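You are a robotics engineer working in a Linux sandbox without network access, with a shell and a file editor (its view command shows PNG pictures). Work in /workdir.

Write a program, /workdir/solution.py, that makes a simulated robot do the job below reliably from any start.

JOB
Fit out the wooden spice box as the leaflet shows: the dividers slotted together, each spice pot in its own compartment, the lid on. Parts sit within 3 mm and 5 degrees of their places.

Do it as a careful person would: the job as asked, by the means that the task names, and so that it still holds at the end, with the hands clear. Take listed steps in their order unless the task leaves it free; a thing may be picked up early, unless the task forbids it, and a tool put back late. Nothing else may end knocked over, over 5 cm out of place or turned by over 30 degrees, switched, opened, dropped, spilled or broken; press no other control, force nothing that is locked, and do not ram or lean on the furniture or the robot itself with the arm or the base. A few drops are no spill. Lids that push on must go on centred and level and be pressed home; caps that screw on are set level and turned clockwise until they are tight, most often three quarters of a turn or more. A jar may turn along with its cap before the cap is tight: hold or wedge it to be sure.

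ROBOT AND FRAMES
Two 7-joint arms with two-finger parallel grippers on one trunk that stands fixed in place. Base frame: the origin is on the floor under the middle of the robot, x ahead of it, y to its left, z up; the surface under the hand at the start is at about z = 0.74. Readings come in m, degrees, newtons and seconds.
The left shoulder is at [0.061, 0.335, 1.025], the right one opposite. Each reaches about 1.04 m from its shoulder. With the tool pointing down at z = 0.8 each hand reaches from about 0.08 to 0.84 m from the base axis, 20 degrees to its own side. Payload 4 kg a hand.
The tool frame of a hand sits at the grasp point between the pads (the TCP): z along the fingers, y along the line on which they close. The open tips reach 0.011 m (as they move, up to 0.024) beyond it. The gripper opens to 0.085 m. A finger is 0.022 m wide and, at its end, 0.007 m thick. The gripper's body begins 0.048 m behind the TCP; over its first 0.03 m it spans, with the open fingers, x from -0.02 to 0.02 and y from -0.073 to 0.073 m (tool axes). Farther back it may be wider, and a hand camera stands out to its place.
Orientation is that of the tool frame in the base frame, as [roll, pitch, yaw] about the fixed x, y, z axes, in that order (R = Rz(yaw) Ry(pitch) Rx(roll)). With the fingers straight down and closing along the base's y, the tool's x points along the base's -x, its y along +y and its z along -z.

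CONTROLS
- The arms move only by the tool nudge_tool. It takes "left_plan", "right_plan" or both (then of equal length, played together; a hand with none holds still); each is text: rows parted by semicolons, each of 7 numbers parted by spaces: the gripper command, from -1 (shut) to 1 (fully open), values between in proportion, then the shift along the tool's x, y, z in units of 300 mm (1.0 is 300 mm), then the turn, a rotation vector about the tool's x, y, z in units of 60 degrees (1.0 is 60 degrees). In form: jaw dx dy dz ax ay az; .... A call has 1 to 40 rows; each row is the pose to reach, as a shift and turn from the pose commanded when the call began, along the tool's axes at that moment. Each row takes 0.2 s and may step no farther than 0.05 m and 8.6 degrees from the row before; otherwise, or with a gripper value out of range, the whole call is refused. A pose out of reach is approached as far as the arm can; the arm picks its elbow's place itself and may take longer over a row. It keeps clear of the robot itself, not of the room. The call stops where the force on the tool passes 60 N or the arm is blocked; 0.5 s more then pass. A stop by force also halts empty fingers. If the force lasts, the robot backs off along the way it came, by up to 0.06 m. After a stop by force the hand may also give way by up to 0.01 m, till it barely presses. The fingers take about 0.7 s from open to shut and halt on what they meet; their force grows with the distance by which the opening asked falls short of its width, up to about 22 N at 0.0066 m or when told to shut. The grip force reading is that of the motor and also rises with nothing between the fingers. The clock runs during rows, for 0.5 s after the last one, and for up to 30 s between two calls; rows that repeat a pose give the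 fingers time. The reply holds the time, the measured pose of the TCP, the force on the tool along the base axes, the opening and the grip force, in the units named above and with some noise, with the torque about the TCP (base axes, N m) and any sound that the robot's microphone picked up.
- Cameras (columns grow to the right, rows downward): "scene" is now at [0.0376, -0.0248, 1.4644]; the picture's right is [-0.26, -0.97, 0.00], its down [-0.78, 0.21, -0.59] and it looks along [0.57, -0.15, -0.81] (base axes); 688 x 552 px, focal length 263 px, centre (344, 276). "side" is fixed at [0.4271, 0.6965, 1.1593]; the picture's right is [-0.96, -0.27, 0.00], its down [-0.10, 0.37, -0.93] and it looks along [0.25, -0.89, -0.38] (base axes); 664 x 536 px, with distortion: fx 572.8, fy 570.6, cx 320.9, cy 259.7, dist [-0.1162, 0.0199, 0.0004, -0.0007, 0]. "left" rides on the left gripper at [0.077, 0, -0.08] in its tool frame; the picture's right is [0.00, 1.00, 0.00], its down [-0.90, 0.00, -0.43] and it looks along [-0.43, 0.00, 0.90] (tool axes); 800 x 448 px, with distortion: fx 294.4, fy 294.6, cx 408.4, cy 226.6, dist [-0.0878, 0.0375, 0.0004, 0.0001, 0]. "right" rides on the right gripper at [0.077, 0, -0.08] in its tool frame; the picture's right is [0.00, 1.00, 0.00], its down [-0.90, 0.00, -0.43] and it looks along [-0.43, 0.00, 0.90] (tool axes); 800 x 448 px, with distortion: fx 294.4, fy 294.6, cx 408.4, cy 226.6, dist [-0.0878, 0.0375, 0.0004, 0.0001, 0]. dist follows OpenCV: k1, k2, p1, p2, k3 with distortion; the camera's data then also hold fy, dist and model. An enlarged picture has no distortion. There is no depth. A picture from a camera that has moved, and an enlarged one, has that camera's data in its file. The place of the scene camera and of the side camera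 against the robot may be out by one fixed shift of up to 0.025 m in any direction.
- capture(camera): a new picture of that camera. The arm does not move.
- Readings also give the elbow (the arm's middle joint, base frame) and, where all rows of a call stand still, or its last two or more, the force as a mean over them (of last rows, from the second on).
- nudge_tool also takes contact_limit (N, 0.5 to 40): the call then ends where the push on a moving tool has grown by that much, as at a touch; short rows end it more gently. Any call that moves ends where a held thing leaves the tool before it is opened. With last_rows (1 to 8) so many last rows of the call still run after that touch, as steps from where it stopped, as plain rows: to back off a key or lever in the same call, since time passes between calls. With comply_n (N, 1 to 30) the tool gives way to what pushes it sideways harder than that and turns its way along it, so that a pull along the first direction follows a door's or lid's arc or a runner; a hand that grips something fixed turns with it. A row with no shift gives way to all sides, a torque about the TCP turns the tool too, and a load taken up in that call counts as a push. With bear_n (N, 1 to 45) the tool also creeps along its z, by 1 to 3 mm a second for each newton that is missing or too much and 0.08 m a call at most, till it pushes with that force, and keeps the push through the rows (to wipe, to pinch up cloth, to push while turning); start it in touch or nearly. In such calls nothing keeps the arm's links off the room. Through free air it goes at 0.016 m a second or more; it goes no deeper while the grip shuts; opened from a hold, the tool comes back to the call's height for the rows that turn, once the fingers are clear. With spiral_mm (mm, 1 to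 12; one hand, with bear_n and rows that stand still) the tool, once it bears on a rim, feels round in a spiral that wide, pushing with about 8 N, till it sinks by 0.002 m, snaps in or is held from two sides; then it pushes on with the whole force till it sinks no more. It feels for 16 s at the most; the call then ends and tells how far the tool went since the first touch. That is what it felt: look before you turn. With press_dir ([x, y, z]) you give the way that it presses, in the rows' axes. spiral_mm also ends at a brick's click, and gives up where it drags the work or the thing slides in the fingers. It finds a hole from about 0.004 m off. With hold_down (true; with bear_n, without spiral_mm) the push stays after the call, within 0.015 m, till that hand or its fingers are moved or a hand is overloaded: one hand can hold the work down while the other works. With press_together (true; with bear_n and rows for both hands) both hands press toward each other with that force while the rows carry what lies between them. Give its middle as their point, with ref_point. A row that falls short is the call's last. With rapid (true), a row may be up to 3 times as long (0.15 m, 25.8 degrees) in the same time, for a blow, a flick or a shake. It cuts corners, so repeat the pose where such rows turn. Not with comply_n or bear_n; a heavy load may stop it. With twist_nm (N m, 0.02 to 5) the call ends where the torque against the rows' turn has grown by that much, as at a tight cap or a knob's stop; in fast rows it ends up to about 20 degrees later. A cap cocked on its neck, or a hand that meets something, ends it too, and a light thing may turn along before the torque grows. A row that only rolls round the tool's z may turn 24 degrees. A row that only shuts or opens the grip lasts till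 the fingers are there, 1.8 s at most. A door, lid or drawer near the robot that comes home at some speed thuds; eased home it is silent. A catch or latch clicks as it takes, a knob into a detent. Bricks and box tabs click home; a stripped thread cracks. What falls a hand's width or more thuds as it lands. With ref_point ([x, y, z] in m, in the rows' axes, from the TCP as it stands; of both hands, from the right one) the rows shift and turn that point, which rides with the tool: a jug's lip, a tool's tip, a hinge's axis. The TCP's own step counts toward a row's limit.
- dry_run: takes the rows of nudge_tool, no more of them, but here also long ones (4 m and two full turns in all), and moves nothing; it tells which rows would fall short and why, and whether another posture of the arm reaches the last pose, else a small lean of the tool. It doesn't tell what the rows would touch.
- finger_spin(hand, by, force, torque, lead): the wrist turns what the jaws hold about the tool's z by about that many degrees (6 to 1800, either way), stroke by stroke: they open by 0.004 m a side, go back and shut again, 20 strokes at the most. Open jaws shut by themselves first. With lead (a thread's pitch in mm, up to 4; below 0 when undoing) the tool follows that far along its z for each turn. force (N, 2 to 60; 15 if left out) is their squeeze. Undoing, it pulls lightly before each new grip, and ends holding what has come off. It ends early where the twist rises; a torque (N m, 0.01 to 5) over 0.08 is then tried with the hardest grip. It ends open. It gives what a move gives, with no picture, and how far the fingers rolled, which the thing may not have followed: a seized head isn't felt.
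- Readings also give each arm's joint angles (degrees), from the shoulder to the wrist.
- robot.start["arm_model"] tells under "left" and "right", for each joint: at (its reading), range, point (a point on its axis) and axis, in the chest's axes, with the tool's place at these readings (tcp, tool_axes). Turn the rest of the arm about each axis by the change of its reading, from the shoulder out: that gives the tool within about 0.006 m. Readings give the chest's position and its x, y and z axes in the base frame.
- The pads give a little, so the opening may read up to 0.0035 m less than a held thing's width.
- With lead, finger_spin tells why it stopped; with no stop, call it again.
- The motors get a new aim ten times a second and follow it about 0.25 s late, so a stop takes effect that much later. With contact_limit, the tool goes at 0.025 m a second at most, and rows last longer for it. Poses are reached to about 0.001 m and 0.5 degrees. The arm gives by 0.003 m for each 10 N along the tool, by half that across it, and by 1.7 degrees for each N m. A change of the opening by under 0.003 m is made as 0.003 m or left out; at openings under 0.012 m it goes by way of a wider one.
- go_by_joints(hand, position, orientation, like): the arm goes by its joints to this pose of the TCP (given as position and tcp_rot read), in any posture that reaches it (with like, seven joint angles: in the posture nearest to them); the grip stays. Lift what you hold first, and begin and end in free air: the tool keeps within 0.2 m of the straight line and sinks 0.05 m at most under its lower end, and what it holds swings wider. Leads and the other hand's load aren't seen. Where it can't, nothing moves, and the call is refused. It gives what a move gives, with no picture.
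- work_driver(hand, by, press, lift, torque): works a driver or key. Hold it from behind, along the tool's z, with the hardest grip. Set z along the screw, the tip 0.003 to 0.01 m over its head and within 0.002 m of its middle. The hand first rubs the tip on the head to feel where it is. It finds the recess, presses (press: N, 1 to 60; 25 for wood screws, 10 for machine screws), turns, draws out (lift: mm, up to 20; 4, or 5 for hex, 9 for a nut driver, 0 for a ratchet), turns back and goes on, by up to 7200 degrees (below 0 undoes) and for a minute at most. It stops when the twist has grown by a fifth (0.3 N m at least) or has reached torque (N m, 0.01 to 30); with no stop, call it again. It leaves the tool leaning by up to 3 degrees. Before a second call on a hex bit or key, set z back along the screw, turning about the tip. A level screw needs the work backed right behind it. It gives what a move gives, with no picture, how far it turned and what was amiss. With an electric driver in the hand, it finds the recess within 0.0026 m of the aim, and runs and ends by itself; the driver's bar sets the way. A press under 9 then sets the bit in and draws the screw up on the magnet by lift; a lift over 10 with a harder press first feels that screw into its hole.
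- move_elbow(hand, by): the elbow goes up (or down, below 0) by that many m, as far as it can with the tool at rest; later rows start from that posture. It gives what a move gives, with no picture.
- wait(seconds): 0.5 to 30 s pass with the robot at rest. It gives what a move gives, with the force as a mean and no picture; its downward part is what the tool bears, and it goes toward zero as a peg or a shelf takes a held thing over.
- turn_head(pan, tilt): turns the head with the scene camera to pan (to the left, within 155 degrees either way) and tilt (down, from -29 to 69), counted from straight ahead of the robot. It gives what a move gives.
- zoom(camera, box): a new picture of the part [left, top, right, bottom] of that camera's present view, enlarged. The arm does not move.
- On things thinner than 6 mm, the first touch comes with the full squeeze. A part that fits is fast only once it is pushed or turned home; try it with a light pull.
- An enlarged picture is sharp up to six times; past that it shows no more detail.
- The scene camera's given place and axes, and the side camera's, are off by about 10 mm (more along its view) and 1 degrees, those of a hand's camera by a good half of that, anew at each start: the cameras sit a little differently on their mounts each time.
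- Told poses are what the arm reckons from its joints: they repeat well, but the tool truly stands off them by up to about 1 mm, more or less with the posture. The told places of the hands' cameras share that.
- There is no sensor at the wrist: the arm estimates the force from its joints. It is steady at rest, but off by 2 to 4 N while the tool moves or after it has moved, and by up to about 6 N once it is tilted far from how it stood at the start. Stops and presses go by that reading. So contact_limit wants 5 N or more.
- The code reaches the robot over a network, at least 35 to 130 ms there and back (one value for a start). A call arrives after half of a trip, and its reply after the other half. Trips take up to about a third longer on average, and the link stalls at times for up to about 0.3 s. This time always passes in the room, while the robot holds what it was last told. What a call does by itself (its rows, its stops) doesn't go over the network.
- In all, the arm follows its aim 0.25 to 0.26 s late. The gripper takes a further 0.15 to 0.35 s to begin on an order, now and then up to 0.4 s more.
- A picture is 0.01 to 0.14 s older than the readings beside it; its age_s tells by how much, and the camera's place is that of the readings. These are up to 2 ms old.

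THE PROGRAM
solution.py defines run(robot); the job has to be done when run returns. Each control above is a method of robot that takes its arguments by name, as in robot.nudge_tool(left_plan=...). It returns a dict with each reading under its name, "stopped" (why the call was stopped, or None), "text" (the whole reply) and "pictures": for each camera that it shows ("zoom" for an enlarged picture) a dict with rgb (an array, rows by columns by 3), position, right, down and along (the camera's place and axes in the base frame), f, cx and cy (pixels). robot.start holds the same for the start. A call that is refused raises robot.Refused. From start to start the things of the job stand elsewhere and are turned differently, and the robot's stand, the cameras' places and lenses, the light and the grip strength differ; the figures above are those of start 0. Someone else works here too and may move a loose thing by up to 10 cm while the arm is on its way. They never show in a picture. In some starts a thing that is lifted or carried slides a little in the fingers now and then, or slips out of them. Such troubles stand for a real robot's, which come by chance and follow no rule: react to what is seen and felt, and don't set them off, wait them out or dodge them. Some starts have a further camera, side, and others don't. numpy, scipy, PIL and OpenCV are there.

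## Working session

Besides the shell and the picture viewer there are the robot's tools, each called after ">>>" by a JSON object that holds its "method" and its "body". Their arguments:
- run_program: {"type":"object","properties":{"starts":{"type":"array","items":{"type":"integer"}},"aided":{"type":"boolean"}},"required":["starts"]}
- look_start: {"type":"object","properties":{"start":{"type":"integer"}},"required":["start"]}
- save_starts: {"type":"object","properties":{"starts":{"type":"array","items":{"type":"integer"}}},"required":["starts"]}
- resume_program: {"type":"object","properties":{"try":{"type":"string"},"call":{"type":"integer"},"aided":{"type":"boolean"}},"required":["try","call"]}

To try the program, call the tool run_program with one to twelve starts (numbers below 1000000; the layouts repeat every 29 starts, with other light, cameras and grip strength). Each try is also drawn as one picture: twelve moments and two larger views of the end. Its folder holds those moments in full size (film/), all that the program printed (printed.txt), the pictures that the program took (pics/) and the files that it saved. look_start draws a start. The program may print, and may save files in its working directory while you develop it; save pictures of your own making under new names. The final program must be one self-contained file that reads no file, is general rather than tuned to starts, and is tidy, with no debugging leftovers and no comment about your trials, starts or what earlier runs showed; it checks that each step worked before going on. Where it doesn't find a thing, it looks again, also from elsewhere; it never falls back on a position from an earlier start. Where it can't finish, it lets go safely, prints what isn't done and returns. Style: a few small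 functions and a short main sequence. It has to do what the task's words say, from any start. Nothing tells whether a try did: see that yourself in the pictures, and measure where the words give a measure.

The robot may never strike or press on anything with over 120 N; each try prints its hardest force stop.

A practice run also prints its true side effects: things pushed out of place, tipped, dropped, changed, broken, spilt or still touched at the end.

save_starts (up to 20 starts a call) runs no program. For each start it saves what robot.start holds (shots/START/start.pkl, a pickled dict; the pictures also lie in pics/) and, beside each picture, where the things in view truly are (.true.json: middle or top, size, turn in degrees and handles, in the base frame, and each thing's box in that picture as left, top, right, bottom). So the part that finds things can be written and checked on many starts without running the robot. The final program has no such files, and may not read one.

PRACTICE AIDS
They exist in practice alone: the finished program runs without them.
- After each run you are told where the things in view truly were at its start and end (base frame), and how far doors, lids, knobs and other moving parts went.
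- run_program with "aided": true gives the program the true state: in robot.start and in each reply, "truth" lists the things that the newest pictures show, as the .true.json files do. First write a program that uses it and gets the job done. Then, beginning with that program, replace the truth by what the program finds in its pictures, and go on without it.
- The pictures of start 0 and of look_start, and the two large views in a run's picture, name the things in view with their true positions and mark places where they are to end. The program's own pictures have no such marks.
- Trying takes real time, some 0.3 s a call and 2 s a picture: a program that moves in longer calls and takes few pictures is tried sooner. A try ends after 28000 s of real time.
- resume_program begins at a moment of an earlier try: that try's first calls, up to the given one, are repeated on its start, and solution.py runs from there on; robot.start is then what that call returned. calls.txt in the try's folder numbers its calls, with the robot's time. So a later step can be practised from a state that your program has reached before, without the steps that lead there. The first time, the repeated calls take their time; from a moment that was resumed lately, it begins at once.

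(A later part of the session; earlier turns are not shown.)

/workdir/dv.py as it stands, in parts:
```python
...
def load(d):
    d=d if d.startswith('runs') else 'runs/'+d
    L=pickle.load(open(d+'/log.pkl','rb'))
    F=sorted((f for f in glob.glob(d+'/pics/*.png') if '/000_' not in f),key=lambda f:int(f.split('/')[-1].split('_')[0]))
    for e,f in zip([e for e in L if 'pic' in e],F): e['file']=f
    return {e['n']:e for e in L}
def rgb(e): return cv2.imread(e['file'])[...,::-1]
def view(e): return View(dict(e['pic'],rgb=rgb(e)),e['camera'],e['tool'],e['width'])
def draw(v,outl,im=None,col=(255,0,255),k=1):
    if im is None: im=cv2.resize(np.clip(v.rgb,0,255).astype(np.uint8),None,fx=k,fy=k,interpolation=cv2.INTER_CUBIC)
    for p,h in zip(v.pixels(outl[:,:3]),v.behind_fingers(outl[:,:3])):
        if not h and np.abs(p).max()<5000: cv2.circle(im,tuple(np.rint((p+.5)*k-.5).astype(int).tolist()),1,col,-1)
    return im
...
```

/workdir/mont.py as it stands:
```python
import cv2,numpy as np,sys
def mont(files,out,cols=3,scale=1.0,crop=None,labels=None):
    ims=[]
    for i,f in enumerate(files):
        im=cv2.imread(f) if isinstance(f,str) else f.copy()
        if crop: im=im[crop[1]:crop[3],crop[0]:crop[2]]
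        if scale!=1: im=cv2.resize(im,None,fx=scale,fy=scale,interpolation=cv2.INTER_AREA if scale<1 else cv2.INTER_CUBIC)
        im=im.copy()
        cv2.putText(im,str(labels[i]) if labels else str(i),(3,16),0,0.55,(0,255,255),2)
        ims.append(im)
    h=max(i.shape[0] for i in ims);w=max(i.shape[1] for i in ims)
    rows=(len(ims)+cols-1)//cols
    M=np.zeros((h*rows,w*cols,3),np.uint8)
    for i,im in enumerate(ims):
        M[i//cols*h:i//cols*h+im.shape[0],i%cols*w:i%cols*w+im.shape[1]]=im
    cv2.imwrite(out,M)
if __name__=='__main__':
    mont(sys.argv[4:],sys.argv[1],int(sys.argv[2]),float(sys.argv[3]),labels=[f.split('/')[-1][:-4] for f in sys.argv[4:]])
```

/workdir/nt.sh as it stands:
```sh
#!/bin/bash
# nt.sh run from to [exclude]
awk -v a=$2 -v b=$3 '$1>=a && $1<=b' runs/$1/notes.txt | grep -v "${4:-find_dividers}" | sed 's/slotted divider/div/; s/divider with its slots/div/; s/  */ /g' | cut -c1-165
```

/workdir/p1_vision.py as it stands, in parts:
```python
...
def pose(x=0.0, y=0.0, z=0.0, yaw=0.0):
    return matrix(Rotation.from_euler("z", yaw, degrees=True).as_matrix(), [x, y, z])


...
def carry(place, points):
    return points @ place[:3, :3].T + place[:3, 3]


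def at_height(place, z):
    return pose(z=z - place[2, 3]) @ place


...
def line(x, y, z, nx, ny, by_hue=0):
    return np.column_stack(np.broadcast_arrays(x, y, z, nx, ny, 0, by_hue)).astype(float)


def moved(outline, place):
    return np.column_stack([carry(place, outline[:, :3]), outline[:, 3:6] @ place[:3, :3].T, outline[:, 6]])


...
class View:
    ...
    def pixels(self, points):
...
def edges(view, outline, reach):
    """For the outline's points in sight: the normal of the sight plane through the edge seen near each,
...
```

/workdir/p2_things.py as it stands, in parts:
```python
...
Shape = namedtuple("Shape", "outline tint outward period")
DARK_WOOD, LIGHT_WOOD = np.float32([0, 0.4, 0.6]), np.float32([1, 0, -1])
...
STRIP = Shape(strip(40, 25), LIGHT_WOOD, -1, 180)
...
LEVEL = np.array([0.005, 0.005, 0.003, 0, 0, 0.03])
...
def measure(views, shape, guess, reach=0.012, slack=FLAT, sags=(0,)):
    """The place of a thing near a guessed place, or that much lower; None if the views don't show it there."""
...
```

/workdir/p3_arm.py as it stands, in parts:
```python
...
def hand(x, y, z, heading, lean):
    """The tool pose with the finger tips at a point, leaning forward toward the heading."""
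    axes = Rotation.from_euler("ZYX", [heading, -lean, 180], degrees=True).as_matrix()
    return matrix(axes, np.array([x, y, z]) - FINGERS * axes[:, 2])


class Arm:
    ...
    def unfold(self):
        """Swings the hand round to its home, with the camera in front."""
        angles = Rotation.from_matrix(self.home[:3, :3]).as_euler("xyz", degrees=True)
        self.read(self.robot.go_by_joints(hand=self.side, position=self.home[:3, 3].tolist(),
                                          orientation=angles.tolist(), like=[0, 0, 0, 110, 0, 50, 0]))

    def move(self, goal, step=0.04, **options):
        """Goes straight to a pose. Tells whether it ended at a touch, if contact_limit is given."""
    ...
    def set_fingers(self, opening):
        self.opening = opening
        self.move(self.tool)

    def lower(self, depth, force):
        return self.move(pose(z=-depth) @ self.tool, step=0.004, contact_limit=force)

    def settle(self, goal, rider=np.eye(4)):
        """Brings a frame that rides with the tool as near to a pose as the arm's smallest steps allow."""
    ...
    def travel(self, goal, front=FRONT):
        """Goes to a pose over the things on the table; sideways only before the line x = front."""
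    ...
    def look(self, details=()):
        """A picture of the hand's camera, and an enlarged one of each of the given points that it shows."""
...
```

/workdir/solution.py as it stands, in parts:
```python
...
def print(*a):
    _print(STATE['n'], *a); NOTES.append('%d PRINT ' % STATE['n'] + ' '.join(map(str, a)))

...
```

View /workdir/v/a.png

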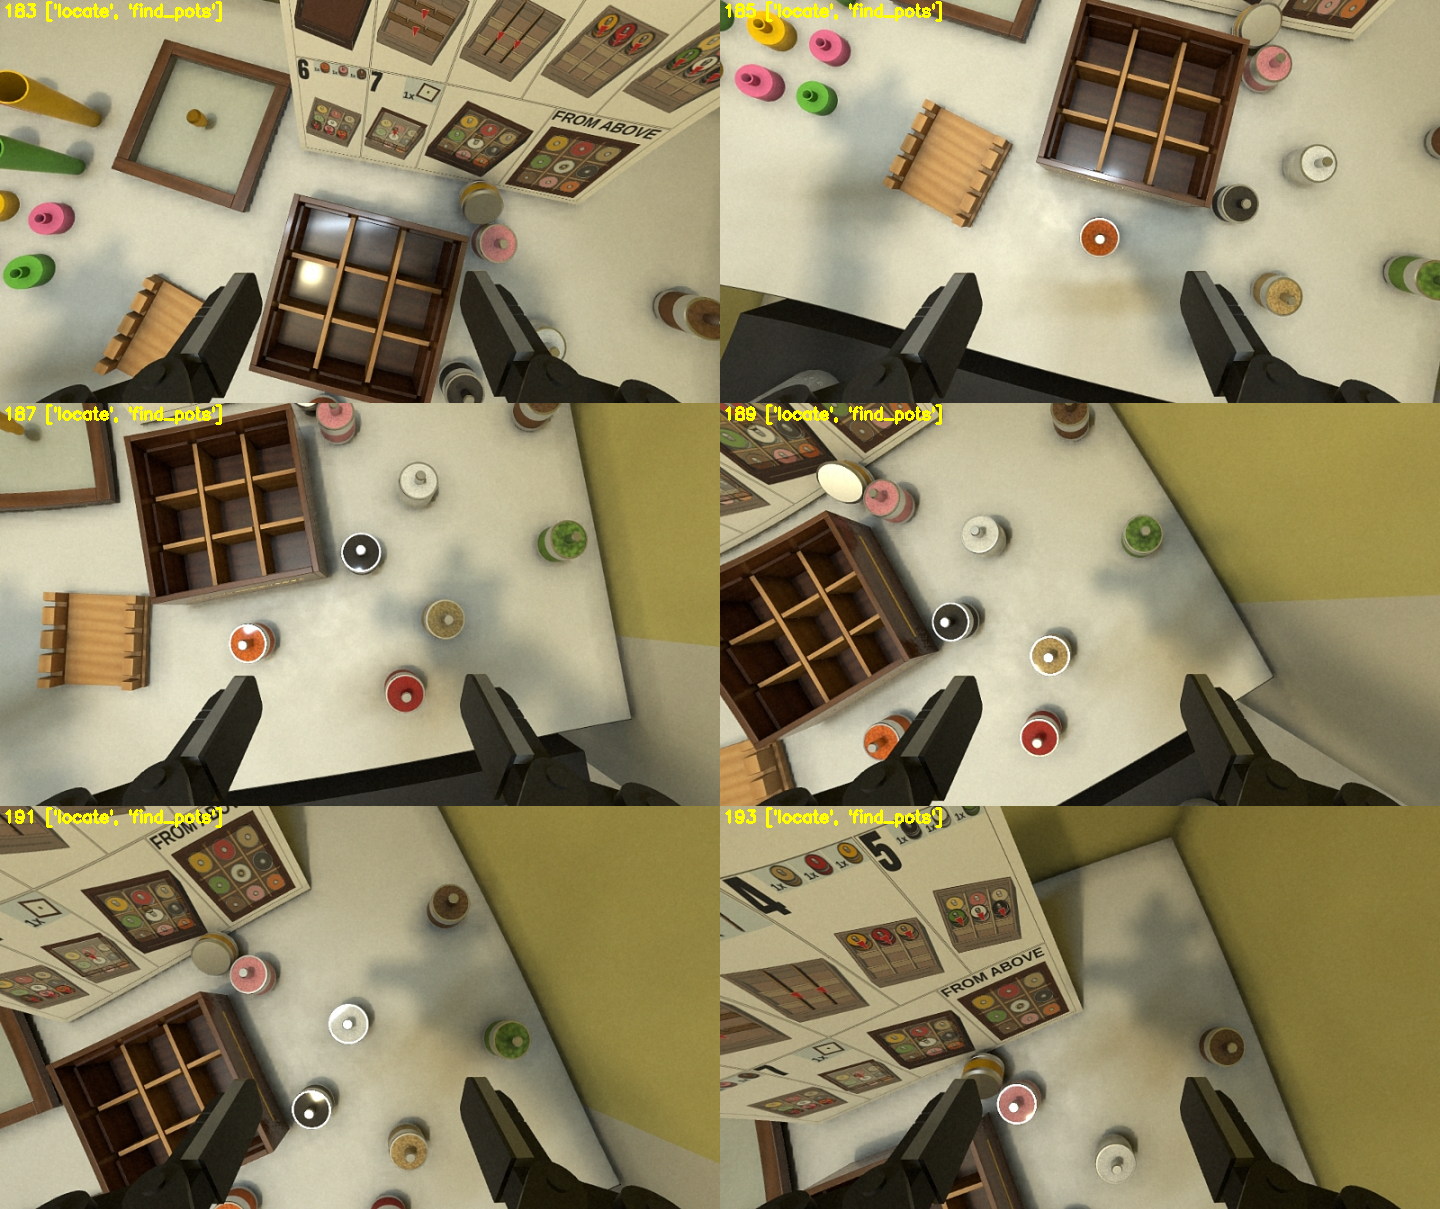

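```bash
cd /workdir && cat > x_knob.py <<'EOF'

def run(robot):
    np.set_printoptions(suppress=True, linewidth=200)
    arm = Arm(robot, "right", hand(0.42, -0.30, 1.05, -10, 25))
    left = Arm(robot, "left", hand(0.45, 0.35, 1.03, 0, 25))
    left.unfold(); arm.unfold()
    def where(name):
        return [t for t in robot.capture(camera="right")["truth"] if t["name"] == name][0]
    t = where("salt pot"); x, y = t["centre"][:2]
    for lean in (26, 0):
        g = hand(x + 0.005 * (lean > 0), y, 0.7767 + 0.0015 + 0.011 * np.sin(np.radians(lean)), 0, lean)
        arm.opening = 0.026
        arm.travel(at_height(g, 0.9)); arm.settle(pose(z=0.02) @ g)
        arm.lower(0.03, 6)
        r = robot.wait(seconds=0.5)
        print("lean", lean, "touch at", (arm.tool[2, 3] - g[2, 3]) * 1000, r["right_wrist_force"])
        for up in (0, 3, 5, 7, 9, 11, 13):
            arm.opening = 0.026
            arm.settle(pose(z=up / 1000) @ g); z0 = arm.tool[2, 3] - g[2, 3]
            arm.set_fingers(0); w0 = arm.width
            try:
                arm.move(pose(z=0.008) @ arm.tool, step=0.004)
                t = where("salt pot")
                print("  up %.1f width %.4f -> %.4f" % (z0 * 1000, w0, arm.width), t["centre"], t["tilt"], t["foot_top_z"])
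                arm.move(pose(z=-0.008) @ arm.tool, step=0.004)
            except Trouble as e:
                print("  up", up, w0, e)
            arm.set_fingers(0.026)
    arm.move(at_height(arm.tool, 0.9))
    arm.opening = 0.085
    arm.travel(hand(x - 0.06, y, 0.86, 0, 40))
    arm.move(hand(x - 0.11, y, 0.82, 0, 70))
    arm.look([np.array([x, y, 0.777])])
EOF
cat p1_vision.py p2_things.py p3_arm.py x_knob.py > solution.py
```

```text
(no output)
```

>>> {"method": "run_program", "body": {"starts": [8], "aided": true}}

```text
start 8: the program ran to its end; ended at 162 s after 117 calls; force stops 0; side effects: none; picture: runs/013_start8/film.png
truly, at the start (base frame, m): spice box middle [0.656, 0.022, 0.774], turned -92.0 degrees; slotted divider middle [0.537, 0.315, 0.77], turned -84.0 degrees; slotted divider middle [0.57, 0.318, 0.77], turned -84.0 degrees; slotted divider middle [0.604, 0.322, 0.77], turned -84.0 degrees; slotted divider middle [0.638, 0.325, 0.77], turned -84.0 degrees; turmeric pot middle [0.406, -0.098, 0.765], turned 159.0 degrees; chilli pot middle [0.915, -0.322, 0.765], turned -93.0 degrees; coriander pot middle [0.474, 0.067, 0.765], turned -59.0 degrees; cardamom pot middle [0.727, -0.332, 0.765], turned -1.0 degrees; salt pot middle [0.633, -0.333, 0.765], turned -125.0 degrees; mustard pot middle [0.634, -0.138, 0.765], turned -73.0 degrees; cumin pot middle [0.745, -0.156, 0.765], turned -154.0 degrees; rock salt pot middle [0.75, -0.242, 0.765], turned 111.0 degrees; mace pot middle [0.469, -0.234, 0.765], turned -118.0 degrees; glazed lid middle [0.822, 0.306, 0.758], turned -87.0 degrees; divider rest middle [0.587, 0.32, 0.752], turned -84.0 degrees
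truly, at the end (base frame, m): spice box middle [0.656, 0.022, 0.774], turned -92.0 degrees; slotted divider middle [0.537, 0.315, 0.77], turned -84.0 degrees; slotted divider middle [0.57, 0.318, 0.77], turned -84.0 degrees; slotted divider middle [0.604, 0.322, 0.77], turned -84.0 degrees; slotted divider middle [0.638, 0.325, 0.77], turned -84.0 degrees; turmeric pot middle [0.406, -0.098, 0.765], turned 159.0 degrees; chilli pot middle [0.915, -0.322, 0.765], turned -93.0 degrees; coriander pot middle [0.474, 0.067, 0.765], turned -59.0 degrees; cardamom pot middle [0.727, -0.332, 0.765], turned -1.0 degrees; salt pot middle [0.638, -0.334, 0.765], turned -125.0 degrees; mustard pot middle [0.634, -0.138, 0.765], turned -73.0 degrees; cumin pot middle [0.745, -0.156, 0.765], turned -154.0 degrees; rock salt pot middle [0.75, -0.242, 0.765], turned 111.0 degrees; mace pot middle [0.469, -0.234, 0.765], turned -118.0 degrees; glazed lid middle [0.822, 0.306, 0.758], turned -87.0 degrees; divider rest middle [0.587, 0.32, 0.752], turned -84.0 degrees
lean 26 touch at -1.6437427027101714 [0.9, 0.6, 1.0]
  up -0.0 width 0.0133 -> 0.0133 [0.633, -0.333, 0.774] 0 [0.748, 0.799]
  up 2.6 width 0.0133 -> 0.0133 [0.633, -0.333, 0.774] 0 [0.748, 0.799]
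  up 5.4 width 0.0137 -> 0.0137 [0.632, -0.333, 0.773] 0 [0.748, 0.799]
  up 6.6 width 0.0137 -> 0.0137 [0.633, -0.333, 0.773] 0 [0.747, 0.799]
  up 9 0.0 the right arm stopped: stopped in row 3 (right hand): the held thing left the tool; the commanded pose is now the measured one
  up 11 0.0 the right arm stopped: stopped in row 3 (right hand): the held thing left the tool; the commanded pose is now the measured one
  up 13.1 width 0.0000 -> 0.0000 [0.637, -0.333, 0.765] 0 [0.74, 0.791]
lean 0 touch at -1.8999999999999018 [0.1, 0.7, 1.2]
  up -0.1 width 0.0133 -> 0.0133 [0.638, -0.333, 0.774] 0 [0.748, 0.799]
  up 2.8 width 0.0133 -> 0.0133 [0.638, -0.333, 0.774] 0 [0.748, 0.799]
  up 5.3 width 0.0133 -> 0.0133 [0.638, -0.333, 0.773] 0 [0.748, 0.799]
  up 7.5 width 0.0137 -> 0.0137 [0.638, -0.333, 0.774] 0 [0.748, 0.799]
  up 9.3 width 0.0137 -> 0.0137 [0.639, -0.333, 0.773] 0 [0.748, 0.799]
  up 11.1 width 0.0000 -> 0.0000 [0.638, -0.333, 0.765] 0 [0.74, 0.791]
  up 13.1 width 0.0000 -> 0.0000 [0.638, -0.334, 0.765] 0 [0.74, 0.791]
```

```bash
cd /workdir && ls runs/013_start8/pics | tail -4; python3 -c "
import glob,cv2
from mont import mont
F=sorted(glob.glob('runs/013_start8/pics/*.png'))[-2:]
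mont([cv2.imread(f) for f in F],'v/a.png',2,1)"
```

```text
140_right.json
140_right.png
141_zoom.json
141_zoom.png
```

View /workdir/v/a.png

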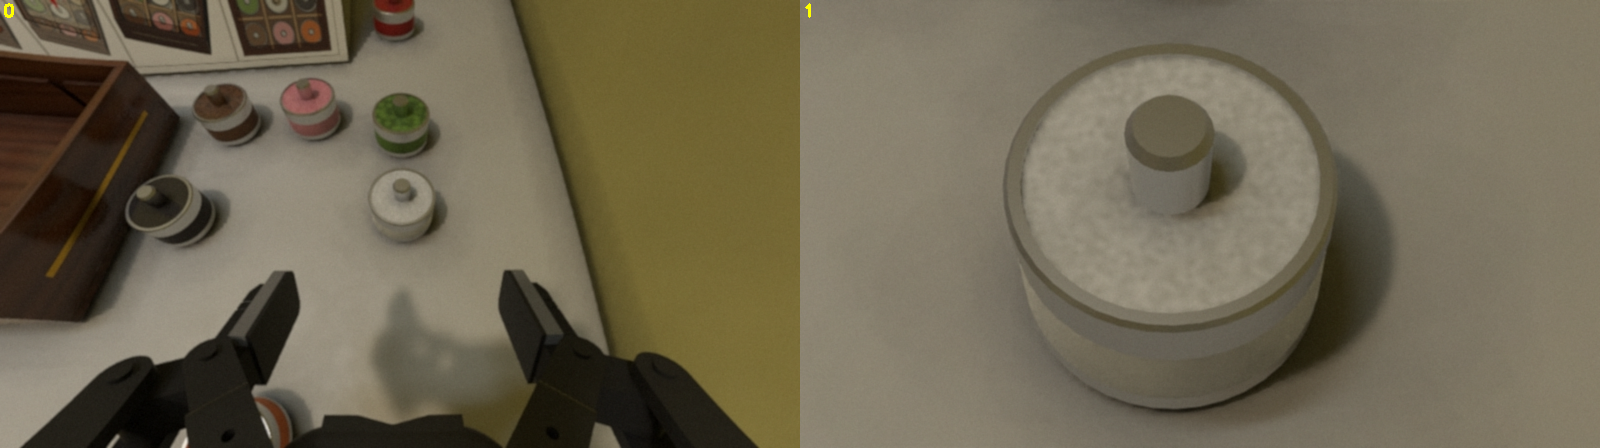

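```bash
cd /workdir && f(){ ./nt.sh 012_start$1 $2 $3 "m check_hold\|m pick" | cut -c1-140; echo; }; f 21 120 185; f 26 125 185; f 0 33 88; f 11 33 50
```

```text
120 t154 hold [ 0.6589 -0.0296 0.7869] y-90.1 [-0.05 -0.07 -0. -0. -0. -0.09] ~div d[1.9 0.4] y-90.0 t0 z0.787
124 t160 m inspect STRIP [ 0.6585 -0.0295 0.7869] y-90.2 0.77 0.86 [ 0.19 -0.09 0. ] ~div d[1.5 0.5] y-90.0 t0 z0.787
124 t160 DONE div up [ 0.6585 -0.0294 0.7869] y-90.2 [ 0.2 -0. 0. ] ~div d[1.5 0.6] y-90.0 t0 z0.787
128 t162 m inspect STRIP [0.5611 0.2311 0.7885] y-69.0 0.75 1.00 [ 0.8 0.23 -0.5 ] ~div d[1.1 1.1] y-69.0 t180 z0.789
137 t172 hold [0.5617 0.2311 0.7884] y-69.1 [-0.24 0.66 0. 0. 0. 1.6 ] ~div d[1.7 0.1] y-69.0 t180 z0.789
141 t177 hold [ 0.6911 -0.0623 0.8601] y0.1 [-0.06 -0.11 0. -0. -0. 1.58] ~div d[1.1 0.7] y0.0 t180 z0.86
142 t177 m measure_box BOX [ 0.6912 -0.0291 0.8082] y0.1 0.61 0.99 [-0.15 0.24 0.25] ~spice box d[1.2 0.9] y-90.0 t0 z0.808
144 t180 entry [ 0.6917 -0.0627 0.849 ] y-0.1 [ 0.4 -0.5 23.8 1.6 -0. -2.7] ~div d[1.7 0.3] y0.0 t180 z0.86
145 t181 entered [ 0.6915 -0.0636 0.8398] y0.1 [ 0.6 -1.4 14.7 0. -8.7 0. ] ~div d[ 1.5 -0.6] y0.0 t180 z0.86
147 t181 hold [ 0.6921 -0.0635 0.8397] y0.2 [ 0.5 -0.19 0.01 0. 0. 1.62] ~div d[1.1 0.5] y0.0 t179 z0.842
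148 t183 seat [ 0.6916 -0.0636 0.8315] y-0.1 [ 0.4 -1.5 44.3 1.5 -12.2 -2.7] ~div d[0.6 0.4] y0.0 t179 z0.842
148 t183 trouble it does not go home [ 0.6865 -0.0642 0.834 ] y-0.1 ~div d[-4.5 -0.2] y0.0 t179 z0.842
156 PRINT div down: it does not go home
160 t200 m inspect STRIP [0.5621 0.2302 0.7888] y-69.2 0.77 1.00 [ 1.86 -0.69 -0.16] ~div d[1.1 1.2] y-69.0 t180 z0.789
169 t210 hold [0.5629 0.2305 0.7888] y-69.1 [-0.08 0.43 -0. -0. -0. 1.45] ~div d[1.9 0.5] y-69.0 t180 z0.789
173 t215 hold [ 0.6903 -0.063 0.8596] y-0.3 [ 0.03 0.01 0. -0. 0. -1.35] ~div d[1.3 1. ] y0.0 t180 z0.859
174 t215 m measure_box BOX [ 0.6912 -0.0291 0.8081] y0.1 0.61 0.98 [-0.16 0.26 0.21] ~spice box d[1.2 0.9] y-90.0 t0 z0.808
176 t218 entry [ 0.6916 -0.062 0.8494] y0.2 [ 0.4 -0.1 24.3 -4.7 -1.8 1.9] ~div d[2.6 2. ] y0.0 t180 z0.859
177 t219 entered [ 0.6917 -0.0617 0.8372] y0.3 [ 0.5 0.2 12.1 -4.7 -0. 3.7] ~div d[2.7 2.3] y0.0 t180 z0.859
179 t219 hold [ 0.692 -0.062 0.8371] y0.4 [ 0.23 -0.15 0. -0. 0. 1.02] ~div d[1. 1.] y0.0 t180 z0.837
180 t223 seat [ 0.6918 -0.0621 0.7874] y0.3 [ 0.6 -0. 0.3 -4.7 -1.8 3.7] ~div d[0.8 0.9] y0.0 t180 z0.837
182 t223 hold [ 0.6916 -0.0622 0.7873] y0.4 [-0.19 -0.31 0. -0. -0. 1.48] ~div d[0.6 0.8] y0.0 t180 z0.787

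133 t160 hold [0.5744 0.2806 0.7892] y-77.0 [-0.04 0.95 0. 0. -0. -1.25] ~div d[ 0.4 -0.4] y-77.0 t180 z0.789
137 t166 hold [0.7072 0.0674 0.861 ] y1.7 [-0.01 -0.18 0. 0. 0. 2.06] ~div d[ 1.2 -0.6] y1.0 t180 z0.861
138 t166 m measure_box BOX [0.7074 0.0347 0.8083] y1.5 0.60 0.97 [ 0.3 -0.06 0.25] ~spice box d[ 0.4 -0.3] y1.0 t0 z0.808
143 t172 entry [0.7069 0.0669 0.8492] y1.6 [ 0.2 -0.5 23.9 4.7 1.7 1.6] ~div d[ 0.9 -1.1] y1.0 t180 z0.861
144 t174 entered [0.7066 0.0669 0.8388] y1.7 [ 0.1 -0.6 13.5 3.1 -3.5 2.6] ~div d[ 0.6 -1.1] y1.0 t180 z0.861
146 t174 hold [0.708 0.0669 0.8386] y1.5 [ 1.2 -0.2 -0. 0. -0. -1.47] ~div d[ 2. -0.1] y2.0 t178 z0.842
147 t176 seat [0.7061 0.0671 0.8297] y1.6 [-0.5 -0.5 42.4 4.7 -1.8 1.6] ~div d[0.1 0.1] y2.0 t178 z0.842
147 t176 trouble it does not go home [0.7008 0.0668 0.8322] y1.4 ~div d[-5.2 -0.2] y2.0 t178 z0.842
158 PRINT div down: it does not go home
162 t196 m inspect STRIP [0.5746 0.28 0.7895] y-77.2 0.80 1.00 [ 0.66 -0.32 0.53] ~div d[ 0.6 -0. ] y-77.0 t180 z0.789
171 t206 hold [0.5747 0.2802 0.7894] y-77.2 [ 0.25 0.06 -0. -0. 0. 0.26] ~div d[0.7 0.2] y-77.0 t180 z0.789
175 t211 hold [0.7071 0.0679 0.8607] y1.8 [-0.09 -0.08 0. 0. 0. -0.97] ~div d[ 0.1 -0.1] y2.0 t180 z0.86
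176 t211 m measure_box BOX [0.7073 0.0348 0.8082] y1.5 0.60 0.97 [0.11 0.1 0.2 ] ~spice box d[ 0.3 -0.2] y1.0 t0 z0.808
178 t214 entry [0.7066 0.0679 0.8491] y1.4 [ 0.2 -0.1 23.9 -4.7 1.8 -2.5] ~div d[-0.4 -0.1] y2.0 t180 z0.86
179 t215 entered [0.7069 0.0678 0.8375] y1.4 [ 0.5 -0.2 12.3 -4.7 1.8 -2.5] ~div d[-0.1 -0.2] y2.0 t180 z0.86
181 t215 hold [0.707 0.0679 0.8377] y1.2 [ 0.16 -0.09 -0. -0. 0. -2.74] ~div d[ 1. -0.1] y1.0 t180 z0.837
182 t219 seat [0.7069 0.068 0.7872] y1.4 [ 0.5 0.2 -0. -4.7 1.8 -2.5] ~div d[0.9 0. ] y1.0 t180 z0.837
184 t219 hold [0.7067 0.0682 0.7873] y1.4 [-0.32 -0.11 -0.01 -0.02 -0.08 0.44] ~div d[-0.3 0.2] y1.0 t180 z0.787

36 t60 m inspect STRIP [0.5513 0.1918 0.7892] y-89.5 0.89 0.98 [-0.15 -0.16 0.23] ~div d[-1.7 -0.2] y-89.0 t0 z0.789
44 t68 hold [0.5514 0.1905 0.7891] y-89.4 [ 1.15 0.05 -0. 0. 0. 2.03] ~div d[-0.6 -1.5] y-89.0 t0 z0.789
48 t73 hold [ 0.7353 -0.0741 0.8619] y-87.3 [ 0.01 -0.08 0.01 -0.04 0.04 1.44] ~div d[-1.7 -1.1] y-87.0 t0 z0.862
49 t73 m measure_box BOX [ 0.7011 -0.0757 0.8081] y2.4 0.52 0.97 [-0.16 0.41 0.13] ~spice box d[-0.9 0.3] y-87.0 t0 z0.808
50 t75 entry [ 0.7337 -0.0738 0.8491] y-87.4 [-0.4 -0.4 23.9 -1.3 -1.7 3.5] ~div d[-3.3 -0.8] y-87.0 t0 z0.862
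51 t77 entered [ 0.7338 -0.0753 0.8376] y-87.4 [ 1.2 -0.4 12.4 -1.3 -3.5 3.5] ~div d[-3.2 -2.3] y-87.0 t0 z0.862
53 t77 trouble it slid in the fingers [ 0.7337 -0.0641 0.8394] y-87.3 ~div d[-1.3 9.9] y-87.0 t3 z0.842
59 PRINT div up: it slid in the fingers
63 t92 m inspect STRIP [0.5518 0.1928 0.7894] y-89.5 0.87 0.99 [0.3 0.88 0.44] ~div d[-1.2 -0.2] y-89.0 t0 z0.789
72 t102 hold [0.5517 0.1915 0.7892] y-89.3 [ 1.32 -0.26 -0. 0. -0. 3.04] ~div d[-1.3 -1.5] y-89.0 t0 z0.789
76 t107 hold [ 0.7329 -0.075 0.8594] y-87.9 [-0.11 -0.08 -0.01 -0. -0. 0.62] ~div d[-1.1 -1. ] y-88.0 t0 z0.859
77 t107 m measure_box BOX [ 0.701 -0.0757 0.8083] y2.4 0.52 0.97 [-0.24 0.42 0.27] ~spice box d[-1. 0.3] y-87.0 t0 z0.808
79 t110 entry [ 0.7343 -0.0748 0.8492] y-87.6 [ 0.5 0.2 23.9 -4. -1.8 0.6] ~div d[ 0.3 -0.8] y-88.0 t0 z0.859
80 t112 entered [ 0.7342 -0.0748 0.8371] y-87.6 [ 0.7 0. 11.8 -5.3 -5.3 -0.6] ~div d[ 0.2 -0.8] y-88.0 t0 z0.859
82 t112 hold [ 0.7339 -0.0744 0.8372] y-87.4 [-0.31 -0.18 0.01 0. -0. 2.31] ~div d[-1.1 -0.4] y-87.0 t0 z0.837
83 t116 seat [ 0.7349 -0.0746 0.7871] y-87.7 [ 0.3 0.9 -0.1 -2.6 -7. -1.8] ~div d[-0.1 -0.6] y-87.0 t0 z0.837
85 t116 hold [ 0.7346 -0.0741 0.7874] y-87.5 [-0.46 -0.12 0.01 0. 0. 2.72] ~div d[-1.4 -1.1] y-87.0 t0 z0.787

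36 t59 m inspect STRIP [0.5252 0.2062 0.7895] y-70.6 0.89 0.99 [0.04 0.17 0.53] ~div d[-0.8 0.2] y-71.0 t0 z0.789
48 PRINT div up: it slid in the fingers
```

```bash
cd /workdir && cat > st_meas.py <<'EOF'
import sys,glob,pickle,numpy as np,collections
D=collections.defaultdict(list)
for d in sum([glob.glob('runs/%s_start*'%r) for r in sys.argv[1:]],[]):
    try: L=pickle.load(open(d+'/log.pkl','rb'))
    except Exception: continue
    for e in L:
        for m in e.get('measures',[]):
            who=[t for t in e['tag'].split('/') if t in('inspect','pick','check_hold','measure_box','find_dividers')]
            D['/'.join(who),m['shape']].append((m['score'],m['share'],m['out'] is None,d[5:],e['n']))
for k,v in D.items():
    if 'find_div' in k[0]: continue
    a=np.array([x[:2] for x in v]);print(k,len(v),'score',np.percentile(a[:,0],[0,2,10,50]).round(2),'share',np.percentile(a[:,1],[0,2,10,50]).round(2))
    print('    low:',' '.join('%s:%d(%.2f,%.2f)'%(x[3][9:],x[4],x[0],x[1]) for x in sorted(v,key=lambda x:x[0]*x[1])[:7]))
EOF
python3 st_meas.py 012
```

```text
('inspect', 'STRIP') 99 score [0.63 0.65 0.68 0.82] share [0.55 0.72 0.79 0.99]
    low: 28:94(0.76,0.55) 6:94(0.67,0.73) 26:90(0.65,0.77) 11:171(0.63,0.80) 6:63(0.71,0.72) 17:60(0.64,0.80) 11:141(0.66,0.81)
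('pick', 'STRIP') 106 score [0.55 0.57 0.62 0.66] share [0.84 0.85 0.91 0.98]
    low: 28:73(0.57,0.91) 6:38(0.58,0.93) 6:100(0.55,0.97) 6:108(0.56,0.96) 6:41(0.59,0.93) 6:138(0.62,0.89) 26:68(0.66,0.85)
('pick/check_hold', 'STRIP') 53 score [0.41 0.41 0.41 0.42] share [0.45 0.9  0.95 0.99]
    low: 11:46(0.43,0.45) 28:77(0.41,0.90) 0:103(0.42,0.91) 28:47(0.41,0.92) 14:46(0.41,0.98) 6:142(0.43,0.94) 0:44(0.43,0.94)
('check_hold', 'STRIP') 147 score [0.25 0.27 0.42 0.43] share [0.44 0.89 0.94 0.99]
    low: 0:53(0.27,0.44) 21:52(0.25,0.95) 14:141(0.25,1.00) 21:76(0.26,0.99) 14:177(0.43,0.70) 0:107(0.41,0.89) 28:51(0.42,0.89)
('measure_box', 'BOX') 118 score [0.27 0.3  0.39 0.55] share [0.71 0.76 0.86 0.97]
    low: 11:235(0.27,0.73) 11:281(0.29,0.71) 11:256(0.31,0.75) 0:340(0.28,0.89) 23:218(0.36,0.79) 26:257(0.32,0.93) 11:217(0.33,0.91)
('inspect', 'RINGS') 223 score [0.03 0.64 0.75 0.9 ] share [0.21 0.48 0.5  0.78]
    low: 0:314(0.03,0.21) 16:181(0.05,0.31) 0:234(0.36,0.24) 26:328(0.62,0.50) 20:321(0.74,0.52) 20:349(0.73,0.52) 20:293(0.77,0.49)
('pick', 'RINGS') 153 score [0.06 0.37 0.39 0.47] share [0.52 0.78 0.85 0.94]
    low: 20:176(0.06,0.52) 0:306(0.38,0.77) 0:302(0.39,0.75) 0:227(0.38,0.86) 0:510(0.38,0.87) 0:225(0.38,0.88) 20:253(0.36,0.93)
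('inspect', 'LID_RIM') 4 score [0.71 0.71 0.72 0.73] share [0.97 0.97 0.98 1.  ]
    low: 11:514(0.71,0.97) 14:487(0.73,1.00) 14:467(0.73,1.00) 11:492(0.74,1.00)
('pick', 'LID_RIM') 4 score [0.56 0.56 0.56 0.57] share [1. 1. 1. 1.]
    low: 11:497(0.56,1.00) 11:495(0.56,1.00) 14:470(0.57,1.00) 14:472(0.57,1.00)
('pick/check_hold', 'LID_RIM') 2 score [0.24 0.24 0.25 0.27] share [1. 1. 1. 1.]
    low: 11:500(0.24,1.00) 14:475(0.29,1.00)
('check_hold', 'LID_RIM') 2 score [0.47 0.47 0.47 0.47] share [0.94 0.94 0.94 0.97]
    low: 14:480(0.47,0.94) 11:505(0.47,0.99)
```

```bash
cd /workdir && python3 -c "
from dv import *
ims=[]
for s,ns in ((0,(35,44,48,72)),(11,(35,46)),(21,(137,141)),(26,(133,))):
    L=load('012_start%d'%s)
    for n in ns:
        e=L[n]; v=view(e); im=np.ascontiguousarray(rgb(e))
        m=[m for f in L.values() for m in f.get('measures',[]) if n in m['views']][0]
        P=m['guess'] if m['out'] is None else m['out']
        draw(v,moved(STRIP.outline[::4],P),im,(0,255,255))
        c=min((v.pixels(p) for p in carry(P,np.array([[.0995,0,0],[-.0995,0,0]]))),key=lambda p:norm(p-[400,224])).astype(int)
        im=cv2.copyMakeBorder(im,150,150,150,150,0)[c[1]+50:c[1]+250,c[0]+50:c[0]+250]
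        ims.append(cv2.resize(im[...,::-1],None,fx=1.6,fy=1.6))
mont(ims,'v/a.png',5,1)
"
```

```text
(no output)
```

View /workdir/v/a.png

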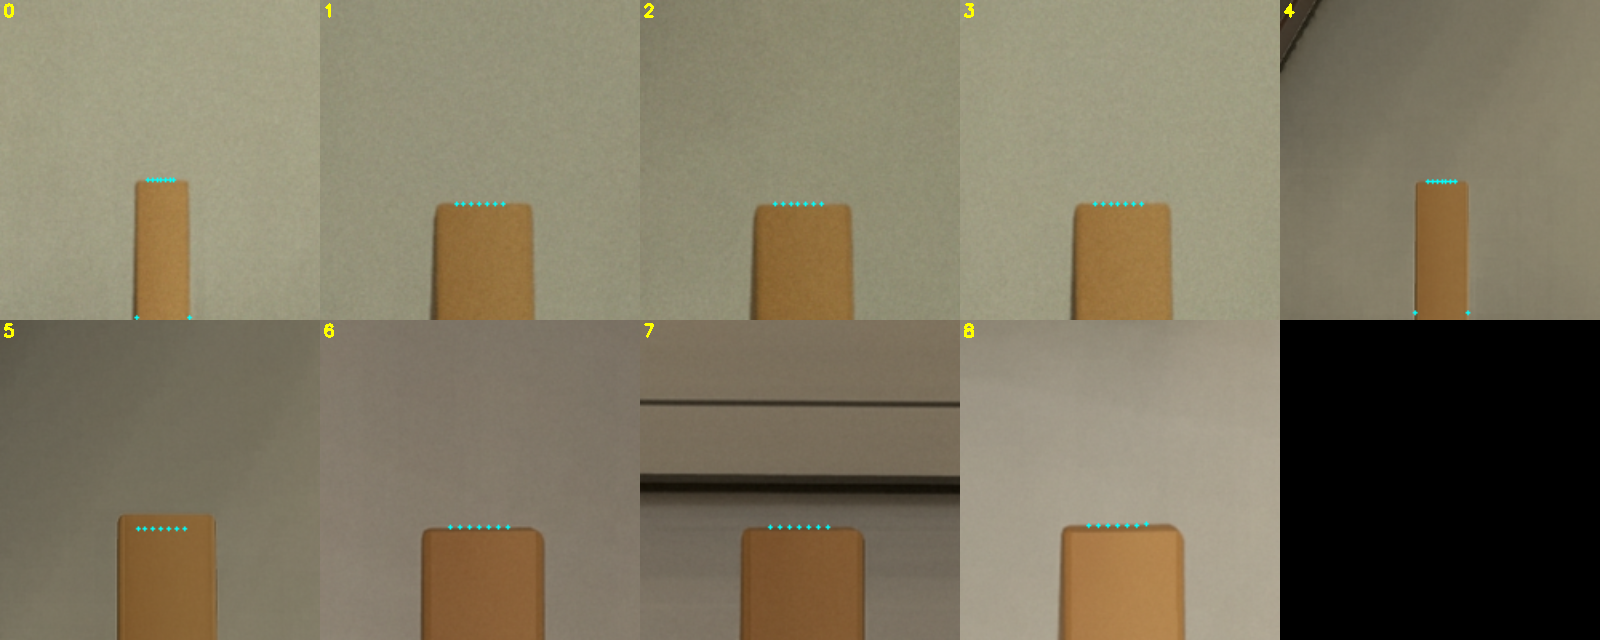

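```bash
cd /workdir && cat > t_end.py <<'EOF'
from dv import *
def mk(x,z):
    half = np.vstack([line(np.linspace(-0.094, 0.094, 40), 0.003, 0, 0, 1), line(x, np.linspace(-0.0015, 0.0015, 25), z, 1, 0, by_hue=1)])
    return Shape(np.vstack([half, moved(half, pose(yaw=180))]), LIGHT_WOOD, -1, 180)
M=[mk(.0995,-.0037),mk(.098,0),mk(.0985,0)]
for s in (0,11,21,26,14,8,6,17):
    L=load('012_start%d'%s); ms=[(e,m) for e in L.values() for m in e.get('measures',[]) if m['shape']=='STRIP']
    for e,m in ms:
        if 'inspect' in e['tag'] and len(m['views'])>1: insp=m
        if 'pick/check_hold' in e['tag']:
            o=''
            for S in M:
                a=measure([view(L[n]) for n in insp['views']],S,insp['guess'],.012,LEVEL)
                g=at_height(m['guess'],a[2,3]); b=measure([view(L[n]) for n in m['views']],S,g,.005)
                fw=np.sign(b[:2,0]@e['tool'][:2,2]) if b is not None else 0
                o+=' | z%.1f dx%5.2f'%((a[2,3]-.789)*1000,fw*(inv(a)@b)[0,3]*1000 if b is not None else np.nan)
            print(s,e['n'],'lean %.0f'%np.degrees(np.arccos(-e['tool'][2,2])),o)
EOF
python3 t_end.py
```

```text
0 44 lean 40  | z0.2 dx 1.15 | z-0.0 dx 0.54 | z-1.2 dx 0.74
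0 72 lean 40  | z0.4 dx 1.14 | z0.2 dx 0.53 | z-1.0 dx 0.73
0 103 lean 26  | z0.4 dx 0.29 | z0.1 dx-0.27 | z-1.0 dx-0.09
0 133 lean 26  | z0.5 dx 0.04 | z0.2 dx-0.53 | z-0.9 dx-0.34
0 159 lean 26  | z0.7 dx 0.09 | z0.4 dx-0.45 | z-0.8 dx-0.27
0 188 lean 26  | z0.3 dx 0.03 | z-0.1 dx-0.49 | z-1.2 dx-0.32
11 46 lean 43  | z0.5 dx  nan | z0.2 dx 0.09 | z-0.9 dx 0.34
11 61 lean 43  | z0.6 dx 0.70 | z0.3 dx 0.00 | z-0.8 dx 0.24
11 90 lean 26  | z0.1 dx 0.27 | z-0.4 dx-0.33 | z-1.4 dx-0.13
11 124 lean 26  | z0.2 dx 0.11 | z-0.3 dx-0.52 | z-1.4 dx-0.31
11 155 lean 26  | z0.1 dx-0.11 | z-0.3 dx-0.74 | z-1.4 dx-0.53
21 48 lean 33  | z-0.3 dx 0.39 | z-0.7 dx-0.23 | z-1.8 dx-0.02
21 72 lean 33  | z-0.5 dx 0.21 | z-0.9 dx-0.41 | z-2.0 dx-0.20
21 106 lean 26  | z-0.0 dx-0.37 | z-0.4 dx-0.95 | z-1.5 dx-0.76
21 137 lean 26  | z-0.5 dx 0.11 | z-0.9 dx-0.48 | z-2.0 dx-0.28
21 169 lean 26  | z-0.2 dx 0.00 | z-0.6 dx-0.56 | z-1.7 dx-0.37
21 199 lean 26  | z-0.4 dx 0.55 | z-0.8 dx-0.05 | z-1.9 dx 0.15
26 46 lean 31  | z0.5 dx-0.25 | z0.2 dx-0.80 | z-1.0 dx-0.62
26 74 lean 26  | z0.1 dx-0.25 | z-0.3 dx-0.74 | z-1.4 dx-0.57
26 103 lean 26  | z0.5 dx-0.14 | z0.1 dx-0.65 | z-1.0 dx-0.48
26 133 lean 26  | z0.3 dx-0.30 | z-0.1 dx-0.81 | z-1.2 dx-0.64
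26 171 lean 26  | z0.5 dx-0.27 | z0.1 dx-0.76 | z-1.0 dx-0.60
14 46 lean 26  | z0.2 dx-0.38 | z-0.2 dx-0.98 | z-1.3 dx-0.78
14 78 lean 26  | z0.2 dx-0.58 | z-0.2 dx-1.17 | z-1.3 dx-0.98
14 107 lean 26  | z0.3 dx-0.76 | z-0.1 dx-1.36 | z-1.2 dx-1.16
14 137 lean 26  | z0.1 dx-0.49 | z-0.3 dx-1.07 | z-1.4 dx-0.88
14 166 lean 26  | z0.2 dx-0.56 | z-0.2 dx-1.16 | z-1.3 dx-0.96
8 46 lean 26  | z0.1 dx-0.50 | z-0.4 dx-1.16 | z-1.5 dx-0.94
8 79 lean 26  | z0.4 dx-0.40 | z-0.1 dx-1.04 | z-1.2 dx-0.83
8 107 lean 26  | z0.3 dx-0.45 | z-0.2 dx-1.10 | z-1.3 dx-0.88
8 137 lean 26  | z0.4 dx-0.35 | z-0.0 dx-0.96 | z-1.1 dx-0.75
6 45 lean 26  | z0.4 dx-0.07 | z0.0 dx-0.64 | z-1.1 dx-0.44
6 76 lean 26  | z0.4 dx-0.07 | z0.0 dx-0.64 | z-1.1 dx-0.45
6 112 lean 26  | z0.4 dx-0.12 | z0.1 dx-0.70 | z-1.0 dx-0.50
6 142 lean 26  | z0.6 dx-0.22 | z0.3 dx-0.82 | z-0.9 dx-0.62
17 44 lean 26  | z0.9 dx 0.23 | z0.6 dx-0.28 | z-0.5 dx-0.11
17 74 lean 26  | z0.6 dx-0.32 | z0.3 dx-0.77 | z-0.8 dx-0.62
17 102 lean 26  | z0.7 dx-0.19 | z0.4 dx-0.67 | z-0.7 dx-0.51
17 134 lean 26  | z0.8 dx-0.04 | z0.6 dx-0.56 | z-0.5 dx-0.39
```

```bash
cd /workdir && cat > t_end2.py <<'EOF'
from dv import *
for s in (0,11,21,26,14):
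    L=load('012_start%d'%s); ms=[(e,m) for e in L.values() for m in e.get('measures',[]) if m['shape']=='STRIP']
    for e,m in ms:
        if 'inspect' in e['tag'] and len(m['views'])>1 and m['out'] is not None: insp=m
        if 'pick/check_hold' in e['tag']:
            P=at_height(insp['out'],.789); o=''
            for n in insp['views'][1:]+m['views'][1:]:
                v=view(L[n]); eye=carry(inv(P),v.camera[:3,3])
                for sg in (1,-1):
                    ol=moved(line(sg*.0985,np.linspace(-.0015,.0015,25),0,sg,0,1),P)
                    try: pts,pl,gap,w=edges(v,ol,.003)
                    except Exception: continue
                    if len(w)<10: continue
                    off=np.median(gap/(pl@ol[0,3:6]))
                    o+=' | b%.0f %s %5.2f'%(np.degrees(np.arctan2(.0985-sg*eye[0],eye[2])),'far' if sg*P[:2,0]@e['tool'][:2,2]>0 else 'near',off*1000-1)
            print(s,e['n'],'lean %.0f'%np.degrees(np.arccos(-e['tool'][2,2])),o)
EOF
python3 t_end2.py 2>/dev/null
```

```text
0 44 lean 40  | b34 far -2.35 | b11 near -0.66 | b41 far -1.85
0 72 lean 40  | b34 far -2.21 | b11 near -0.62 | b41 far -1.72
0 103 lean 26  | b24 far -1.44 | b24 near -1.47 | b31 far -1.72
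0 133 lean 26  | b24 far -1.41 | b24 near -1.42 | b32 far -1.91
0 159 lean 26  | b24 far -1.33 | b24 near -1.35 | b31 far -1.75
0 188 lean 26  | b24 far -1.53 | b24 near -1.52 | b32 far -2.01
11 46 lean 43  | b37 far -2.37 | b9 near -0.47 | b45 far -2.18
11 61 lean 43  | b37 far -2.31 | b8 near -0.46 | b44 far -2.21
11 90 lean 26  | b25 far -1.65 | b25 near -1.67 | b33 far -2.10
11 124 lean 26  | b25 far -1.62 | b25 near -1.64 | b34 far -2.24
11 155 lean 26  | b25 far -1.67 | b25 near -1.64 | b34 far -2.47
21 48 lean 33  | b29 far -2.24 | b19 near -1.36 | b37 far -2.60
21 72 lean 33  | b30 far -2.37 | b18 near -1.38 | b38 far -2.89
21 106 lean 26  | b24 far -1.66 | b25 near -1.72 | b32 far -2.64
21 137 lean 26  | b24 far -1.87 | b25 near -1.94 | b33 far -2.47
21 169 lean 26  | b25 far -1.75 | b25 near -1.76 | b33 far -2.40
21 199 lean 26  | b24 far -1.84 | b25 near -1.88 | b33 far -2.01
26 46 lean 31  | b27 far -1.62 | b21 near -1.22 | b34 far -2.41
26 74 lean 26  | b24 far -1.55 | b26 near -1.69 | b31 far -2.36
26 103 lean 26  | b23 far -1.39 | b26 near -1.55 | b31 far -2.01
26 133 lean 26  | b24 far -1.50 | b26 near -1.63 | b31 far -2.35
26 171 lean 26  | b24 far -1.38 | b25 near -1.49 | b31 far -2.16
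14 46 lean 26  | b24 far -1.58 | b25 near -1.59 | b33 far -2.61
14 78 lean 26  | b25 far -1.60 | b25 near -1.56 | b33 far -2.84
14 107 lean 26  | b24 far -1.54 | b25 near -1.56 | b33 far -2.90
14 137 lean 26  | b24 far -1.64 | b25 near -1.66 | b33 far -2.79
14 166 lean 26  | b24 far -1.58 | b25 near -1.61 | b33 far -2.75
```

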